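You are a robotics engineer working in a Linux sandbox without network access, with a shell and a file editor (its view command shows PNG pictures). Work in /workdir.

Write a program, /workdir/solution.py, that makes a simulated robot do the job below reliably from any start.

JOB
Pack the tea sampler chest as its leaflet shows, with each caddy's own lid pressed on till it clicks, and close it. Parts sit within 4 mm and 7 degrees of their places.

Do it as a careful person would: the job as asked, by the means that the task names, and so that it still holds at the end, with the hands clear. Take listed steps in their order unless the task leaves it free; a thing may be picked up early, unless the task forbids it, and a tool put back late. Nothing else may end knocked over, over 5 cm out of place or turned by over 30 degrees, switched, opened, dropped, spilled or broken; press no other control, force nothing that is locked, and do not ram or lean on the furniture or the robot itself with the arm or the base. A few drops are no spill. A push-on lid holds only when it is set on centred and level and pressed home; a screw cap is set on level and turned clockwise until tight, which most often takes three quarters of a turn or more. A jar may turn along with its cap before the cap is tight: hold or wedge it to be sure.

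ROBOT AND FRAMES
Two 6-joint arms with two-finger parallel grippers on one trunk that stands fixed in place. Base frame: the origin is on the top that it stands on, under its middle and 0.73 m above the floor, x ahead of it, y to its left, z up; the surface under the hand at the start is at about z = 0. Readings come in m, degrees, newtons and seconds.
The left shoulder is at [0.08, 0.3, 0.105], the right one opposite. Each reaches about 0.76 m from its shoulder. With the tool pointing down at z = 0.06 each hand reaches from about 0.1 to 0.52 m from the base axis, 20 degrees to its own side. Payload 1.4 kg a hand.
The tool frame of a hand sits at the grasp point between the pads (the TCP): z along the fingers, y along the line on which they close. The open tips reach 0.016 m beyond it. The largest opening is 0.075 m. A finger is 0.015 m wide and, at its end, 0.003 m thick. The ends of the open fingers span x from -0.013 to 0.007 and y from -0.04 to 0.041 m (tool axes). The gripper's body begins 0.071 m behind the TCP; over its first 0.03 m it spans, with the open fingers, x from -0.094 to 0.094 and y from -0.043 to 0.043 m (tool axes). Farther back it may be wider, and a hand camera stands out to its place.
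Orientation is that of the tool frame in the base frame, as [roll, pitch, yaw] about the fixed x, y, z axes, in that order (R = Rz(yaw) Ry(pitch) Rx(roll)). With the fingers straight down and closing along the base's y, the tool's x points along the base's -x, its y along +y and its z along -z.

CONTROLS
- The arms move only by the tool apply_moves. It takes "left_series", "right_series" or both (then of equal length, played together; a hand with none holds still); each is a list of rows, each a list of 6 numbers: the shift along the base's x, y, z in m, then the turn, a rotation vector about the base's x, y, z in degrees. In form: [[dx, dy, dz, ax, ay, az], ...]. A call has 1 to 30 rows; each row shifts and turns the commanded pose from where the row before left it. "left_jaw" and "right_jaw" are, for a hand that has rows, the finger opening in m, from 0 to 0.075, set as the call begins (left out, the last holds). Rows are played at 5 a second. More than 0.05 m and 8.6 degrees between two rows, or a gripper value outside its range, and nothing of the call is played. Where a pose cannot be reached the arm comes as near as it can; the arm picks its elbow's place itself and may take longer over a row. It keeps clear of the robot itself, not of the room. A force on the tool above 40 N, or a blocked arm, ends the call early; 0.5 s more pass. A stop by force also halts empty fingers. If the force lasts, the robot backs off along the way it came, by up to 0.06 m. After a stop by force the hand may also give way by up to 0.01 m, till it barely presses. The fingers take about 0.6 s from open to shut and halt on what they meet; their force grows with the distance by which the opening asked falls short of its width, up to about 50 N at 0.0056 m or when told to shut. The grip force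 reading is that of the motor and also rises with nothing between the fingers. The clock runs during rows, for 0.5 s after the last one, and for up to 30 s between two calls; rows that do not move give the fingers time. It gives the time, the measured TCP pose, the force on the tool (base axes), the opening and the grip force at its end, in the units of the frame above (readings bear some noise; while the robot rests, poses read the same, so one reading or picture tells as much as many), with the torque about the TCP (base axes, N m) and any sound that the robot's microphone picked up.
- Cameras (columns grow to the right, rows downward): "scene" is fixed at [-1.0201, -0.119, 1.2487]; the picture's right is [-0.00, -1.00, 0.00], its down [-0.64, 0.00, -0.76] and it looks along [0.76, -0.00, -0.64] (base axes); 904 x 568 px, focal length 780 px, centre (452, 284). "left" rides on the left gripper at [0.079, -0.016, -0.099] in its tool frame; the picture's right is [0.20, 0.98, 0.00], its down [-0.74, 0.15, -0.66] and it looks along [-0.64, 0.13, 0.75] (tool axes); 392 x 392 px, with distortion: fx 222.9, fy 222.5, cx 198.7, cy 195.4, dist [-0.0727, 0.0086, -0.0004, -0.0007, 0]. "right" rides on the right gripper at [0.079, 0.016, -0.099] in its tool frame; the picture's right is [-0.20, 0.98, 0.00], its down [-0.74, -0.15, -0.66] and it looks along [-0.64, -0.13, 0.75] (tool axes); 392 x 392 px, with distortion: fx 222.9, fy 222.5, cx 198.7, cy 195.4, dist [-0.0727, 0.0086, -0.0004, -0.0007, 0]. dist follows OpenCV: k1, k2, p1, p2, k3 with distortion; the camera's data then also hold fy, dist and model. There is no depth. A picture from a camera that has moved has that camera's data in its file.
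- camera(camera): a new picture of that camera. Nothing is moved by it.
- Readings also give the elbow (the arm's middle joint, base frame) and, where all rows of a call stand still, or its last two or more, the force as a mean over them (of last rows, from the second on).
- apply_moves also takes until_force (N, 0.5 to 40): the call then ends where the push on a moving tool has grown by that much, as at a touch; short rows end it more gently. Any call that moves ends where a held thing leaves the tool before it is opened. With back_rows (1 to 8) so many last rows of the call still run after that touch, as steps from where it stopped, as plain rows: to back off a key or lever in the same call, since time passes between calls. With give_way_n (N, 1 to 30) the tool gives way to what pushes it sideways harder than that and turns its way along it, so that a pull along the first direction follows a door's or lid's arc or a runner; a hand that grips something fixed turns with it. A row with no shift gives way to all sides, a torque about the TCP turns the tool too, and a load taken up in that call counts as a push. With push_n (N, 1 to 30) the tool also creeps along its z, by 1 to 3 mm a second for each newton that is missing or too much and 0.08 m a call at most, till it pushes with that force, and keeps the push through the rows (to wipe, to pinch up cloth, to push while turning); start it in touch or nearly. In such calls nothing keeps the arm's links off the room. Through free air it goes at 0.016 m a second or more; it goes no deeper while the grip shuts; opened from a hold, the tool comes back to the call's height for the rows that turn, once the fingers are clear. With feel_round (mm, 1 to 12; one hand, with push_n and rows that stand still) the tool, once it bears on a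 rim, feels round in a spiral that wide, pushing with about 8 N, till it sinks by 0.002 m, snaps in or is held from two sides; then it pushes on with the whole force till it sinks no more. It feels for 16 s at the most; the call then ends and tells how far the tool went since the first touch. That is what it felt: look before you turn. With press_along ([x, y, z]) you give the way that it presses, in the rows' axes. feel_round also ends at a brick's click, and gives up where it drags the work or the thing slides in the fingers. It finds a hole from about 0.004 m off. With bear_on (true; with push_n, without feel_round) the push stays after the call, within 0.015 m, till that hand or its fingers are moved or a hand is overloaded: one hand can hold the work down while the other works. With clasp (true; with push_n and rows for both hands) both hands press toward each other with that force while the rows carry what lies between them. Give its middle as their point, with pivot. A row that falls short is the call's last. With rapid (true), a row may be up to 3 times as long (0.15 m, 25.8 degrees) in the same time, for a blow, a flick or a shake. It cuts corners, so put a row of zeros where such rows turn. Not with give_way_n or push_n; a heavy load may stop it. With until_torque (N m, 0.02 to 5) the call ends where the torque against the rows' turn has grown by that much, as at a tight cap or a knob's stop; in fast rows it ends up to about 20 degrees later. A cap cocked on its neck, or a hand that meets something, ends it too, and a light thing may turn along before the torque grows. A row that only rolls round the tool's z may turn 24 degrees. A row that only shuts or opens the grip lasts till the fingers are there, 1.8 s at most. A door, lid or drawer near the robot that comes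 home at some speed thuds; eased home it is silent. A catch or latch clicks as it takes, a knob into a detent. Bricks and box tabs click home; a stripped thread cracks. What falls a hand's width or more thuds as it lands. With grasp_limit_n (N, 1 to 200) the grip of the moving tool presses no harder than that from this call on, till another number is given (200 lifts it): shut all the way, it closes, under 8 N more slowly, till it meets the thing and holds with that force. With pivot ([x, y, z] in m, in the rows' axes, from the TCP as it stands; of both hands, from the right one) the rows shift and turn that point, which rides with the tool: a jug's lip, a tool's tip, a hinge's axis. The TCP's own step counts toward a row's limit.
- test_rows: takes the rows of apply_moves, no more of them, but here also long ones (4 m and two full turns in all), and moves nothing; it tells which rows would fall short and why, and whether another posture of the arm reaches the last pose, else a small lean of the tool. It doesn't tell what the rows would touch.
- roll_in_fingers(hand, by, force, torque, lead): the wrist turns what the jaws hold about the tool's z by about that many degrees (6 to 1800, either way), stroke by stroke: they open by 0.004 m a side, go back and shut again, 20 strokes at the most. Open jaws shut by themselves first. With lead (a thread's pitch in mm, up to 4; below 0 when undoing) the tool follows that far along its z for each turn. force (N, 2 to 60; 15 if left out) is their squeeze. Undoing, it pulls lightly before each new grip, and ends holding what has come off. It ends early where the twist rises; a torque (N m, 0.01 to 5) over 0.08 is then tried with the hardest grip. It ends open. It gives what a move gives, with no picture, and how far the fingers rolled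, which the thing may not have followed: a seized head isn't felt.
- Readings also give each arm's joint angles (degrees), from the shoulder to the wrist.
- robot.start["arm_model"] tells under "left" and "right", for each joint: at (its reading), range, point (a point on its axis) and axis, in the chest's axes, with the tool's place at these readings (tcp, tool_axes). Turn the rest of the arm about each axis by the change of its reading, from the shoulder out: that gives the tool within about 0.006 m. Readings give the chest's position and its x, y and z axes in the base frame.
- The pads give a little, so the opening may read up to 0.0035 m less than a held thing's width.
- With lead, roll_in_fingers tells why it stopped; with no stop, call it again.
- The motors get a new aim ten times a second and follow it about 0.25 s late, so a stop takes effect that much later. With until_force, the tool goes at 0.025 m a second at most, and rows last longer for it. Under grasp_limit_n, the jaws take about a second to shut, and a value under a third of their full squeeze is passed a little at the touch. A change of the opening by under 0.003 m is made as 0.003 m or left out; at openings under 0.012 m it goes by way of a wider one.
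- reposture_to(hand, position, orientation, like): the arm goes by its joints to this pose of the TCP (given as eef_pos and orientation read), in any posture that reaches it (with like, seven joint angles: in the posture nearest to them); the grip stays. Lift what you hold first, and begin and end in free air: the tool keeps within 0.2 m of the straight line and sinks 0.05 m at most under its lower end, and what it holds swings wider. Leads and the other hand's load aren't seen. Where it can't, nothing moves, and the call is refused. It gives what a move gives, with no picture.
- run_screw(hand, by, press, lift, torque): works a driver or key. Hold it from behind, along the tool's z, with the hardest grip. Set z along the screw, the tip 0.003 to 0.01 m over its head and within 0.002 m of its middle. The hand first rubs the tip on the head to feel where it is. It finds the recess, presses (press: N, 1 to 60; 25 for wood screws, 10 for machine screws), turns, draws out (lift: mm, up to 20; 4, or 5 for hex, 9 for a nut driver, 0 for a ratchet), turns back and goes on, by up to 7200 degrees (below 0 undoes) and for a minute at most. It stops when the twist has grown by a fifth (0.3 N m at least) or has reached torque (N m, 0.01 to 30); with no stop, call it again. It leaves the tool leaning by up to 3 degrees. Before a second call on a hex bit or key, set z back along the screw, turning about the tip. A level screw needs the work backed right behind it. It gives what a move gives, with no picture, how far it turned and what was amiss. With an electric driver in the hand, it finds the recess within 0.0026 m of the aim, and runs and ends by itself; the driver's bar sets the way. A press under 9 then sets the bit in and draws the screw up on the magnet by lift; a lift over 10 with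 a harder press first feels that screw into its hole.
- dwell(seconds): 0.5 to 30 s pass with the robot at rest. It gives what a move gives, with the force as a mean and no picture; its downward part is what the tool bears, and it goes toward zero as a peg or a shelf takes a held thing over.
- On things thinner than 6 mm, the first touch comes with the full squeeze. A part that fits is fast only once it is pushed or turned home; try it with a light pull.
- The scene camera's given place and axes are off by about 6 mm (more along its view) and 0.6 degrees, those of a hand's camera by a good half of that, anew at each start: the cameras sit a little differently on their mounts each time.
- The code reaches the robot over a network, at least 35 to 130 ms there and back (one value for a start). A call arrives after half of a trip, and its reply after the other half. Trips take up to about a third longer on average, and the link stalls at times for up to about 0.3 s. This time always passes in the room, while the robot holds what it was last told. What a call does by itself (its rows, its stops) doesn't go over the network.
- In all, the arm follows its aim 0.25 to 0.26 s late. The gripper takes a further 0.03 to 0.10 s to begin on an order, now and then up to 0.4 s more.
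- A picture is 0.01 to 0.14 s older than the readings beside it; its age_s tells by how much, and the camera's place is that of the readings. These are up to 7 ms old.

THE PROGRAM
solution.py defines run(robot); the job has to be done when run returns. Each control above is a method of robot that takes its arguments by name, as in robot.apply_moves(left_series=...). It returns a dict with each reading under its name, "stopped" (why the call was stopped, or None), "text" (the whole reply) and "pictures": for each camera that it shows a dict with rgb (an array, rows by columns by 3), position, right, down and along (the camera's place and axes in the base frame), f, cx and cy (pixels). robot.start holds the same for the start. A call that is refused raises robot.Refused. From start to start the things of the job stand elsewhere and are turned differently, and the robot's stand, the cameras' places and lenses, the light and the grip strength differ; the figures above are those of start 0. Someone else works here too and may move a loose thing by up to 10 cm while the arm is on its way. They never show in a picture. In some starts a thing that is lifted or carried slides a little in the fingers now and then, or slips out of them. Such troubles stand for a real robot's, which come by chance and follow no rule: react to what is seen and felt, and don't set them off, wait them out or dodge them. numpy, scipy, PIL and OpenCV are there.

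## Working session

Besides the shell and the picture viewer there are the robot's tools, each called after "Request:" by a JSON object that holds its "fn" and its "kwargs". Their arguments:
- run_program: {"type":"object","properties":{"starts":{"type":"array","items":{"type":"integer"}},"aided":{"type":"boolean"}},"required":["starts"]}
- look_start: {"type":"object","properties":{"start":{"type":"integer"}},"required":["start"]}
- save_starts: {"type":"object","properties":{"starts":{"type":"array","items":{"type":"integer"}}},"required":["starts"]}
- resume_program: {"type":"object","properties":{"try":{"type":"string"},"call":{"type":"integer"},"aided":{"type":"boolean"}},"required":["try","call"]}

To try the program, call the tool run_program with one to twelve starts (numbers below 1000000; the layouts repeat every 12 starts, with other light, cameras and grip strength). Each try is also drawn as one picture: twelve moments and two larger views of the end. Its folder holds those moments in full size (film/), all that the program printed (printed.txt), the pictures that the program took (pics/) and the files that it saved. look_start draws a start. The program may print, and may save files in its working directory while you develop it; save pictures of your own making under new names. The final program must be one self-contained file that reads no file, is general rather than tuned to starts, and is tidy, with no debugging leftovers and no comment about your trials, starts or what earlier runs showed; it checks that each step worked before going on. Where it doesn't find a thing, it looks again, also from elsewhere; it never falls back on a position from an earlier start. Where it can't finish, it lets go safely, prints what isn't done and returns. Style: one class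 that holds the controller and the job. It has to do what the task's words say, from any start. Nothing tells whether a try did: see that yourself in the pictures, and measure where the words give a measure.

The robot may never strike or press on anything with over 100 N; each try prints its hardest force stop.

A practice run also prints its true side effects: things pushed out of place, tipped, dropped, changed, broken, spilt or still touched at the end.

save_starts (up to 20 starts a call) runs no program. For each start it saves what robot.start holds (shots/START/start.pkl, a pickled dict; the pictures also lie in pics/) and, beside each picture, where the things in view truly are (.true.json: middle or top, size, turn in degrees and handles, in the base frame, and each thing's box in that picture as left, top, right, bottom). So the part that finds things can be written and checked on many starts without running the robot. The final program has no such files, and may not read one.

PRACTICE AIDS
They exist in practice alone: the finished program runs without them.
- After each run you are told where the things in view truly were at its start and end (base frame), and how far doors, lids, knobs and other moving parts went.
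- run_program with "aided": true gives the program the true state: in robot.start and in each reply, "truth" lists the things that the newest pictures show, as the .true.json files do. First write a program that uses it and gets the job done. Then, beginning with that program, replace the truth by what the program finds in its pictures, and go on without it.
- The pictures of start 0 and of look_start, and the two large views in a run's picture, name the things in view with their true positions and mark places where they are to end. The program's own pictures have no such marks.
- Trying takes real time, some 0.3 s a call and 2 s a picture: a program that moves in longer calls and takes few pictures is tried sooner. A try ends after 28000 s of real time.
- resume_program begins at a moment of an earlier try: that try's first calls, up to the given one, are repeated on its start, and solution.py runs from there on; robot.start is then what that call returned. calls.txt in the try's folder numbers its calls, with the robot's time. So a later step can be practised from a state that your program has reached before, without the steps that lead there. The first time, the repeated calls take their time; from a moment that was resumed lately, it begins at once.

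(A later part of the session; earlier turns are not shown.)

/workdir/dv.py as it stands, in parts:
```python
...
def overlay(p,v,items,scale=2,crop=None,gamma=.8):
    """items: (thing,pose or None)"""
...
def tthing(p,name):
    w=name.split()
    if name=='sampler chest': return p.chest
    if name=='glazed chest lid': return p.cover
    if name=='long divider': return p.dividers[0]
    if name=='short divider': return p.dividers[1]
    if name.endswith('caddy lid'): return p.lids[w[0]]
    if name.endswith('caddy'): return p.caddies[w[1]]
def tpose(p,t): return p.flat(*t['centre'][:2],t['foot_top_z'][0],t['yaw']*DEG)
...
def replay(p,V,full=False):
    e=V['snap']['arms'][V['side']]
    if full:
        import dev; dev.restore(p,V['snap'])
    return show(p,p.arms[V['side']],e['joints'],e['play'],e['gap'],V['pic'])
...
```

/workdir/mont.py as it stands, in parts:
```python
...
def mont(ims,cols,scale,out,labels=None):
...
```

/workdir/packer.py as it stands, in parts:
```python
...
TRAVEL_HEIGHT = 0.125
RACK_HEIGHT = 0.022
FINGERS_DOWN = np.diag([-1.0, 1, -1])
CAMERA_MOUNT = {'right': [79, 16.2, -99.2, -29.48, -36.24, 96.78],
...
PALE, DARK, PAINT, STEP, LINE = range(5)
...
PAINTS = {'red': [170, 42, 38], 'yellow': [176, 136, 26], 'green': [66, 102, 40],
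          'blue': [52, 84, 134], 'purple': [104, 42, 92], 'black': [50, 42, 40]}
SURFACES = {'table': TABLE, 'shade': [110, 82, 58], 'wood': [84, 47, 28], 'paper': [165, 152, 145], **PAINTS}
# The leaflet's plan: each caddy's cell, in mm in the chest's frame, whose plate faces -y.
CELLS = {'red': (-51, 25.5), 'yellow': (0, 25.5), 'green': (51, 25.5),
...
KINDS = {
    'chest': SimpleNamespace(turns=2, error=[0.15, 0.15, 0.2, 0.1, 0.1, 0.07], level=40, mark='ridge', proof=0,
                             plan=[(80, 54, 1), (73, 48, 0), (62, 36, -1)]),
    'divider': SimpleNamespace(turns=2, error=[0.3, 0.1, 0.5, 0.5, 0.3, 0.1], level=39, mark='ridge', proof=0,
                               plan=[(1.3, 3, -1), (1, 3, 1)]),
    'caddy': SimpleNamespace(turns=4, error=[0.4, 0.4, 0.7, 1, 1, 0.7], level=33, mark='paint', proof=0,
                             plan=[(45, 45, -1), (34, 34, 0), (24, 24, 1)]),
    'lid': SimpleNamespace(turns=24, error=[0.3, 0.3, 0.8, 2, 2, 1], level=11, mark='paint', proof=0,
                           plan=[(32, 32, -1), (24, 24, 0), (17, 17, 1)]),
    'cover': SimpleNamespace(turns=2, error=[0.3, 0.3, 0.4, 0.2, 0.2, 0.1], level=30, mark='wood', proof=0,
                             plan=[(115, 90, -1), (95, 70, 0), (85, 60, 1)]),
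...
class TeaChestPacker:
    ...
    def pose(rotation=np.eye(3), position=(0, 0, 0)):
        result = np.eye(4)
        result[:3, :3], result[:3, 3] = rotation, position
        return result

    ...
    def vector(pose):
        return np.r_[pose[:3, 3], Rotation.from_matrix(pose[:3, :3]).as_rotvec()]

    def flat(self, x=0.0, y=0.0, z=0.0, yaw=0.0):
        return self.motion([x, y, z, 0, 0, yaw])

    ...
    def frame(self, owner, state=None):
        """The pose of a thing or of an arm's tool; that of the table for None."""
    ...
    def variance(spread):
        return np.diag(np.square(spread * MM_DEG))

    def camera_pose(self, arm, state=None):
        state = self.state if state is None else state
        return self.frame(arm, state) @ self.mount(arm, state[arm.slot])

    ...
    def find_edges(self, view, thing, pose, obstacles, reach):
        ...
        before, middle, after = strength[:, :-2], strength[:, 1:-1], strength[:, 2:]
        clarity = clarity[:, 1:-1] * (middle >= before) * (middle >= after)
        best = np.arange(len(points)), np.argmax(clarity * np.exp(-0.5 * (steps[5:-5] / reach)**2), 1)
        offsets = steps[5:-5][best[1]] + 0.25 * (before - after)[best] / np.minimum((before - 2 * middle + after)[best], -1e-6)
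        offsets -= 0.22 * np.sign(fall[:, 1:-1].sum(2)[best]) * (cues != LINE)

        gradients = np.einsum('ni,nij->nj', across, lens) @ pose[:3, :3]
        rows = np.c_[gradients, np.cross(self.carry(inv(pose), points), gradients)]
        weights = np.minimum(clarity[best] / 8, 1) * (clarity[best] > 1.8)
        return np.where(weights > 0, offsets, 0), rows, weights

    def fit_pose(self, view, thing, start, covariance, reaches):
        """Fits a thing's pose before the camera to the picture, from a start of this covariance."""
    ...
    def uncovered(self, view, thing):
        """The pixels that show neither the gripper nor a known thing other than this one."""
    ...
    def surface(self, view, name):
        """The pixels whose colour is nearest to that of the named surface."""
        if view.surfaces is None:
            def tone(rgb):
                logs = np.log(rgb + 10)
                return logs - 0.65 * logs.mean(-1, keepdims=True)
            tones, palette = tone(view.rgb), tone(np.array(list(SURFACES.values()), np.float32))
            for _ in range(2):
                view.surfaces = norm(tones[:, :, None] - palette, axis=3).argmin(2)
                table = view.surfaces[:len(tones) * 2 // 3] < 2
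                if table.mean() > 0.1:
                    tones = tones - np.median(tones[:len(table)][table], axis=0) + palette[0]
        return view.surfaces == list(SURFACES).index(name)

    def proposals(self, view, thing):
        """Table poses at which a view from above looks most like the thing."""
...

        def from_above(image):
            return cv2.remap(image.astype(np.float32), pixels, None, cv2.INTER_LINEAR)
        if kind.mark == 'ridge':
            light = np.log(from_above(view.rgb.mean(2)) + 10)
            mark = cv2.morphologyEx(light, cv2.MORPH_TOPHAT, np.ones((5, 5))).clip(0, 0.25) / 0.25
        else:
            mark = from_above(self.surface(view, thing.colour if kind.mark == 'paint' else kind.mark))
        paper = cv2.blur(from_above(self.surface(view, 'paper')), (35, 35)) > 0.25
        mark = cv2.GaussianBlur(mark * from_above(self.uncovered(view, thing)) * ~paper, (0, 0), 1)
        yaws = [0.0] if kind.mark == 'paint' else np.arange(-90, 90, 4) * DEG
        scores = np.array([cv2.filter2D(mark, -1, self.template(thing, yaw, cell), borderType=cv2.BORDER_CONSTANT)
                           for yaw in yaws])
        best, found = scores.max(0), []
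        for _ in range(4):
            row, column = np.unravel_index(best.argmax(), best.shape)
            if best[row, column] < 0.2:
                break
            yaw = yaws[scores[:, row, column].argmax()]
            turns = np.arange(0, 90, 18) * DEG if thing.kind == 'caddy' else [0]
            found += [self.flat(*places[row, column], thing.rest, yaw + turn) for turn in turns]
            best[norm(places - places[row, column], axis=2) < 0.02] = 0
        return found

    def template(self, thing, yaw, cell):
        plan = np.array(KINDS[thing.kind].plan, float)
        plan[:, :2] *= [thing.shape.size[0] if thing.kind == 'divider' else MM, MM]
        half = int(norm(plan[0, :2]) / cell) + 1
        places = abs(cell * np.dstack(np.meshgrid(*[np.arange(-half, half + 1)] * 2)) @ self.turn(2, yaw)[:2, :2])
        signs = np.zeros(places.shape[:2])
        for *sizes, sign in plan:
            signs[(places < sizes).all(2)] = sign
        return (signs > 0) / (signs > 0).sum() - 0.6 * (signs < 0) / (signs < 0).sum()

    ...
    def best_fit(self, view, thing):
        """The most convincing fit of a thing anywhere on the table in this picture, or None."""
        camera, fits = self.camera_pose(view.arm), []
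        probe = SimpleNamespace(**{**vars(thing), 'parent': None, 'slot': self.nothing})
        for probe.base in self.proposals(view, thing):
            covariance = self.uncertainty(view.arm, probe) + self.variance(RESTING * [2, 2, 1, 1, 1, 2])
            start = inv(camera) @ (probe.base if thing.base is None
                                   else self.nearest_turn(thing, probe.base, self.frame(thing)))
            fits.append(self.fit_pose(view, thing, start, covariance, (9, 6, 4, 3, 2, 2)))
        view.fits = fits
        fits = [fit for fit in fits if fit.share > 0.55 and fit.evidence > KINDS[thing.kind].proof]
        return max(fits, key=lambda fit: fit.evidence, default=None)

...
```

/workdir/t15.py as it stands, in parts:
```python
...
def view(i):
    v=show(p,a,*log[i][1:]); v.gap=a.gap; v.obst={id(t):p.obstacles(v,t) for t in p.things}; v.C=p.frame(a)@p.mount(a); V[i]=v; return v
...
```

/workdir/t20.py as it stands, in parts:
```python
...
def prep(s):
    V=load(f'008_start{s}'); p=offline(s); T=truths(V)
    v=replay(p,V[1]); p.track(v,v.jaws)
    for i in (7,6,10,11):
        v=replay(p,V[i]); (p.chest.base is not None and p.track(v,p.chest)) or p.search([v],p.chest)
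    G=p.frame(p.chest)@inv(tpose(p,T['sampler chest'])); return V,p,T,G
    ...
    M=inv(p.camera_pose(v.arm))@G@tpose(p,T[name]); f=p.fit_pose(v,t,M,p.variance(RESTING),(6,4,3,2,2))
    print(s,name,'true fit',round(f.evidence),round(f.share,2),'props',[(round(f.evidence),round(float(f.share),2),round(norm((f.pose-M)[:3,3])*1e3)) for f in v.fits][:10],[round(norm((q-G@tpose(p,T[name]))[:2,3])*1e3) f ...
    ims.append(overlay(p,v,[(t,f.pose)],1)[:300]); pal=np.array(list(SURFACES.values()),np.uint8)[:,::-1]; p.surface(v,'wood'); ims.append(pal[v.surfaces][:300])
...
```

View /workdir/v/a.png

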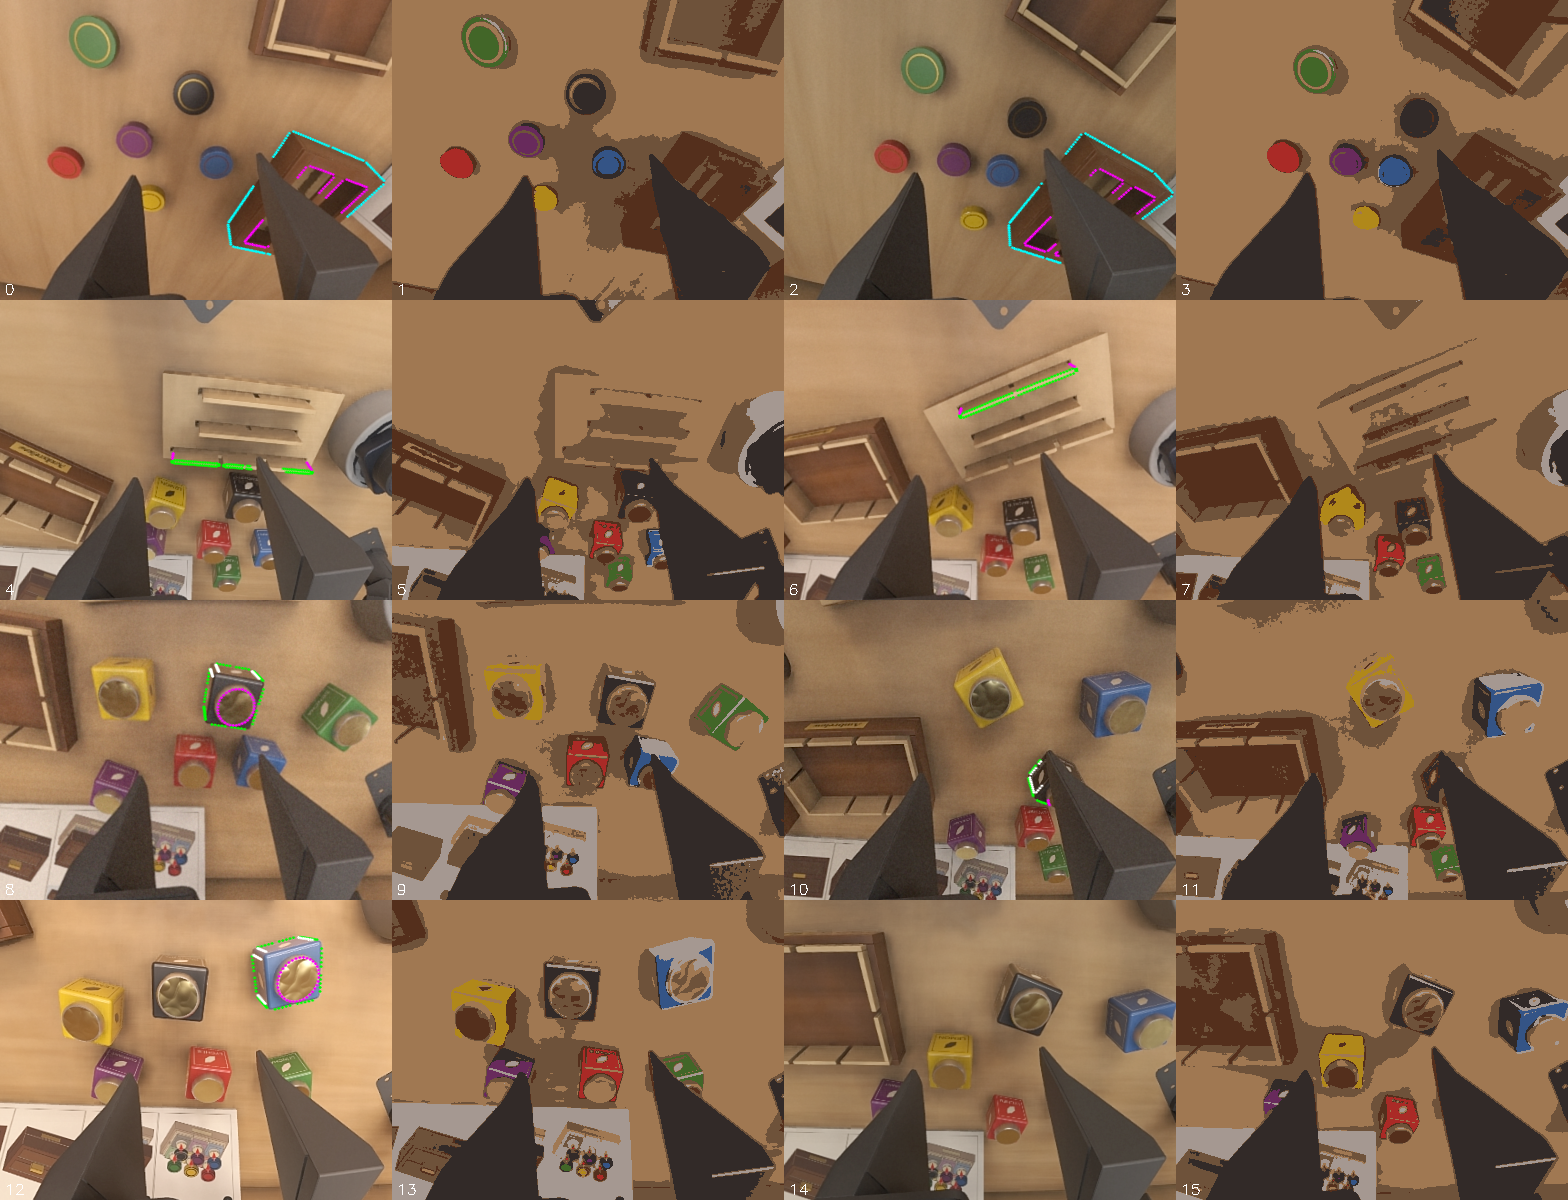

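```bash
cd /workdir && python3 - <<'EOF'
s=open('packer.py').read()
s=s.replace("""        weights = np.minimum(clarity[best] / 8, 1) * (clarity[best] > 1.8)
""","""        weights = np.minimum(clarity[best] / 8, 1) * (clarity[best] > 1.8) * ((cues <= PAINT) | (reach < 6))
""")
s=s.replace("""        paper = cv2.blur(from_above(self.surface(view, 'paper')), (35, 35)) > 0.25
        mark = cv2.GaussianBlur(mark * from_above(self.uncovered(view, thing)) * ~paper, (0, 0), 1)
""","""        shown = from_above(self.uncovered(view, thing)) > 0.5
        paper = cv2.blur(from_above(self.surface(view, 'paper')) * shown, (45, 45)) > 0.3
        mark = cv2.GaussianBlur(np.where(shown, mark, 0.3 * (kind.mark != 'paint')) * ~paper, (0, 0), 1)
""")
s=s.replace("""        best, found = scores.max(0), []
        for _ in range(4):
            row, column = np.unravel_index(best.argmax(), best.shape)
            if best[row, column] < 0.2:
                break
""","""        best, found = scores.max(0) * (norm(points, axis=2) < 0.4), []
        for _ in range(4):
            row, column = np.unravel_index(best.argmax(), best.shape)
            if best[row, column] < 0.12:
                break
""")
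s=s.replace("(signs > 0) / (signs > 0).sum() - 0.6 * (signs < 0) / (signs < 0).sum()","(signs > 0) / (signs > 0).sum() - (signs < 0) / (signs < 0).sum()")
s=s.replace("""            best[norm(places - places[row, column], axis=2) < 0.02] = 0
        return found
""","""            best[norm(places - places[row, column], axis=2) < 0.025] = 0
        racked = [other for other in self.dividers if other is not thing and other.parent is None and other.base is not None]
        if thing.kind == 'divider' and racked:
            found = [self.frame(racked[0]) @ self.flat(y=grooves * RACK_PITCH) for grooves in (-2, -1, 1, 2)]
        return found
""")
s=s.replace("RACK_HEIGHT = 0.022\n","RACK_HEIGHT, RACK_PITCH = 0.022, 0.033\n")
s=s.replace("""            fits.append(self.fit_pose(view, thing, start, covariance, (9, 6, 4, 3, 2, 2)))""","""            reaches = (6, 4, 3, 2, 2) if thing.kind == 'divider' else (16, 11, 7, 4, 3, 2, 2)
            fits.append(self.fit_pose(view, thing, start, covariance, reaches))""")
s=s.replace("""'paper': [165, 152, 145], **PAINTS}""","""'paper': [165, 152, 145],
            **PAINTS, 'blue side': [98, 102, 122]}""")
s=s.replace("""        return view.surfaces == list(SURFACES).index(name)""","""        return np.array([key.startswith(name) for key in SURFACES])[view.surfaces]""")
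s=s.replace("level=40, mark='ridge', proof=0","level=40, mark='ridge', proof=300").replace("level=39, mark='ridge', proof=0","level=39, mark='ridge', proof=200").replace("level=33, mark='paint', proof=0","level=33, mark='paint', proof=85").replace("level=11, mark='paint', proof=0","level=11, mark='paint', proof=50").replace("mark='wood', proof=0","mark='wood', proof=200")
s=s.replace("fit.share > 0.55 and fit.evidence","fit.share > 0.5 and fit.evidence")
open('packer.py','w').write(s)
EOF
sed -i 's/>.55/>.5/g' t19.py; OMP_NUM_THREADS=1 python3 t19.py
```

```text
12 missing ['green caddy'] bad {'black caddy': [0.0, -1.0, -7.0]} 42s
13 missing [] bad {} 47s
14 missing [] bad {} 45s
15 missing ['green caddy'] bad {} 42s
16 missing ['green caddy'] bad {} 43s
17 missing ['long divider', 'green caddy'] bad {} 47s
18 missing ['green caddy'] bad {} 46s
19 missing ['green caddy'] bad {} 44s
20 missing ['long divider', 'blue caddy', 'black caddy'] bad {} 45s
21 missing ['long divider'] bad {} 40s
22 missing ['short divider', 'short divider', 'green caddy'] bad {} 44s
23 missing ['red caddy', 'green caddy'] bad {} 45s
divider good 21 [  0. 299. 381. 415. 465.] bad 557 [(326, 0.83, 21, 3, 'short divider'), (313, 0.63, 20, 10, 'short divider'), (266, 0.6, 18, 3, 'long divider'), (240, 0.79, 17, 3, 'short divider'), (233, 0.54, 21, 3, 'short divider'), (221, 0.56, 17, 5, 'short divider')]
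caddy good 65 [ 46.   87.2 182.  249.  327. ] bad 262 [(81, 0.51, 12, 7, 'black caddy'), (77, 0.59, 12, 5, 'red caddy'), (72, 0.57, 15, 4, 'red caddy'), (71, 0.66, 15, 4, 'purple caddy'), (67, 0.57, 15, 3, 'purple caddy'), (66, 0.83, 21, 7, 'black caddy')]
lid good 67 [ 78.   98.7 165.5 213.  253. ] bad 12 [(26, 0.75, 13, 7, 'yellow lid'), (17, 0.75, 22, 5, 'black lid'), (15, 0.64, 13, 5, 'black lid'), (13, 0.53, 20, 5, 'blue lid'), (12, 0.57, 15, 5, 'green lid'), (11, 0.54, 15, 6, 'green lid')]
cover good 12 [402.   407.5  444.75 553.   626.  ] bad 36 [(232, 0.88, 14, 8, 'chest lid'), (231, 0.6, 12, 6, 'chest lid'), (220, 0.8, 15, 6, 'chest lid'), (213, 0.97, 14, 6, 'chest lid'), (213, 0.87, 22, 6, 'chest lid'), (211, 0.79, 13, 6, 'chest lid')]
```

```bash
cd /workdir && cat > t21.py <<'EOF'
from t20 import *
ims=[]
for s,i,name in ((17,4,'long divider'),(20,4,'long divider'),(21,4,'long divider'),(22,4,'short divider')):
    V,p,T,G=prep(s); v=replay(p,V[i]); t=tthing(p,name); p.best_fit(v,t); pr=p.proposals(v,t)
    M=inv(p.camera_pose(v.arm))@G@tpose(p,T[name]); f=p.fit_pose(v,t,M,p.variance(RESTING),(6,4,3,2,2))
    print(s,name,'true fit',round(f.evidence),round(f.share,2),'props',[(round(f.evidence),round(float(f.share),2),round(norm((f.pose-M)[:3,3])*1e3)) for f in v.fits][:10],[(p.vector(inv(G@tpose(p,T[name]))@q)/MM_DEG)[[0,1,5]].round().tolist() for q in pr])
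    ims.append(overlay(p,v,[(t,f.pose@p.flat(z=1))],2)[20:400,120:740])
mont(ims,2,1,'v/a.png')
EOF
python3 t21.py
```

```text
17 long divider true fit 320 0.73 props [(66, 0.44, 68), (160, 0.66, 71), (92, 0.51, 73), (-15, 0.32, 36)] [[9.0, -68.0, 1.0], [-21.0, -69.0, 1.0], [34.0, -68.0, 1.0], [8.0, -34.0, 1.0]]
20 long divider true fit 317 0.75 props [(67, 0.32, 70), (93, 0.39, 70), (94, 0.47, 38), (39, 0.25, 76)] [[11.0, -70.0, -1.0], [-16.0, -71.0, 3.0], [8.0, -36.0, -1.0], [37.0, -70.0, 3.0]]
21 long divider true fit 357 0.93 props [(77, 0.43, 33), (107, 0.4, 40), (100, 0.32, 71), (55, 0.34, 72)] [[5.0, -34.0, -2.0], [-22.0, -33.0, -2.0], [-22.0, -69.0, 2.0], [26.0, -68.0, -2.0]]
22 short divider true fit 374 0.68 props [(365, 0.66, 1), (396, 0.98, 33), (-243, 0.26, 30), (224, 0.62, 74)] [[1.0, -2.0, -1.0], [3.0, 32.0, -1.0], [26.0, -7.0, -13.0], [36.0, 66.0, -5.0]]
```

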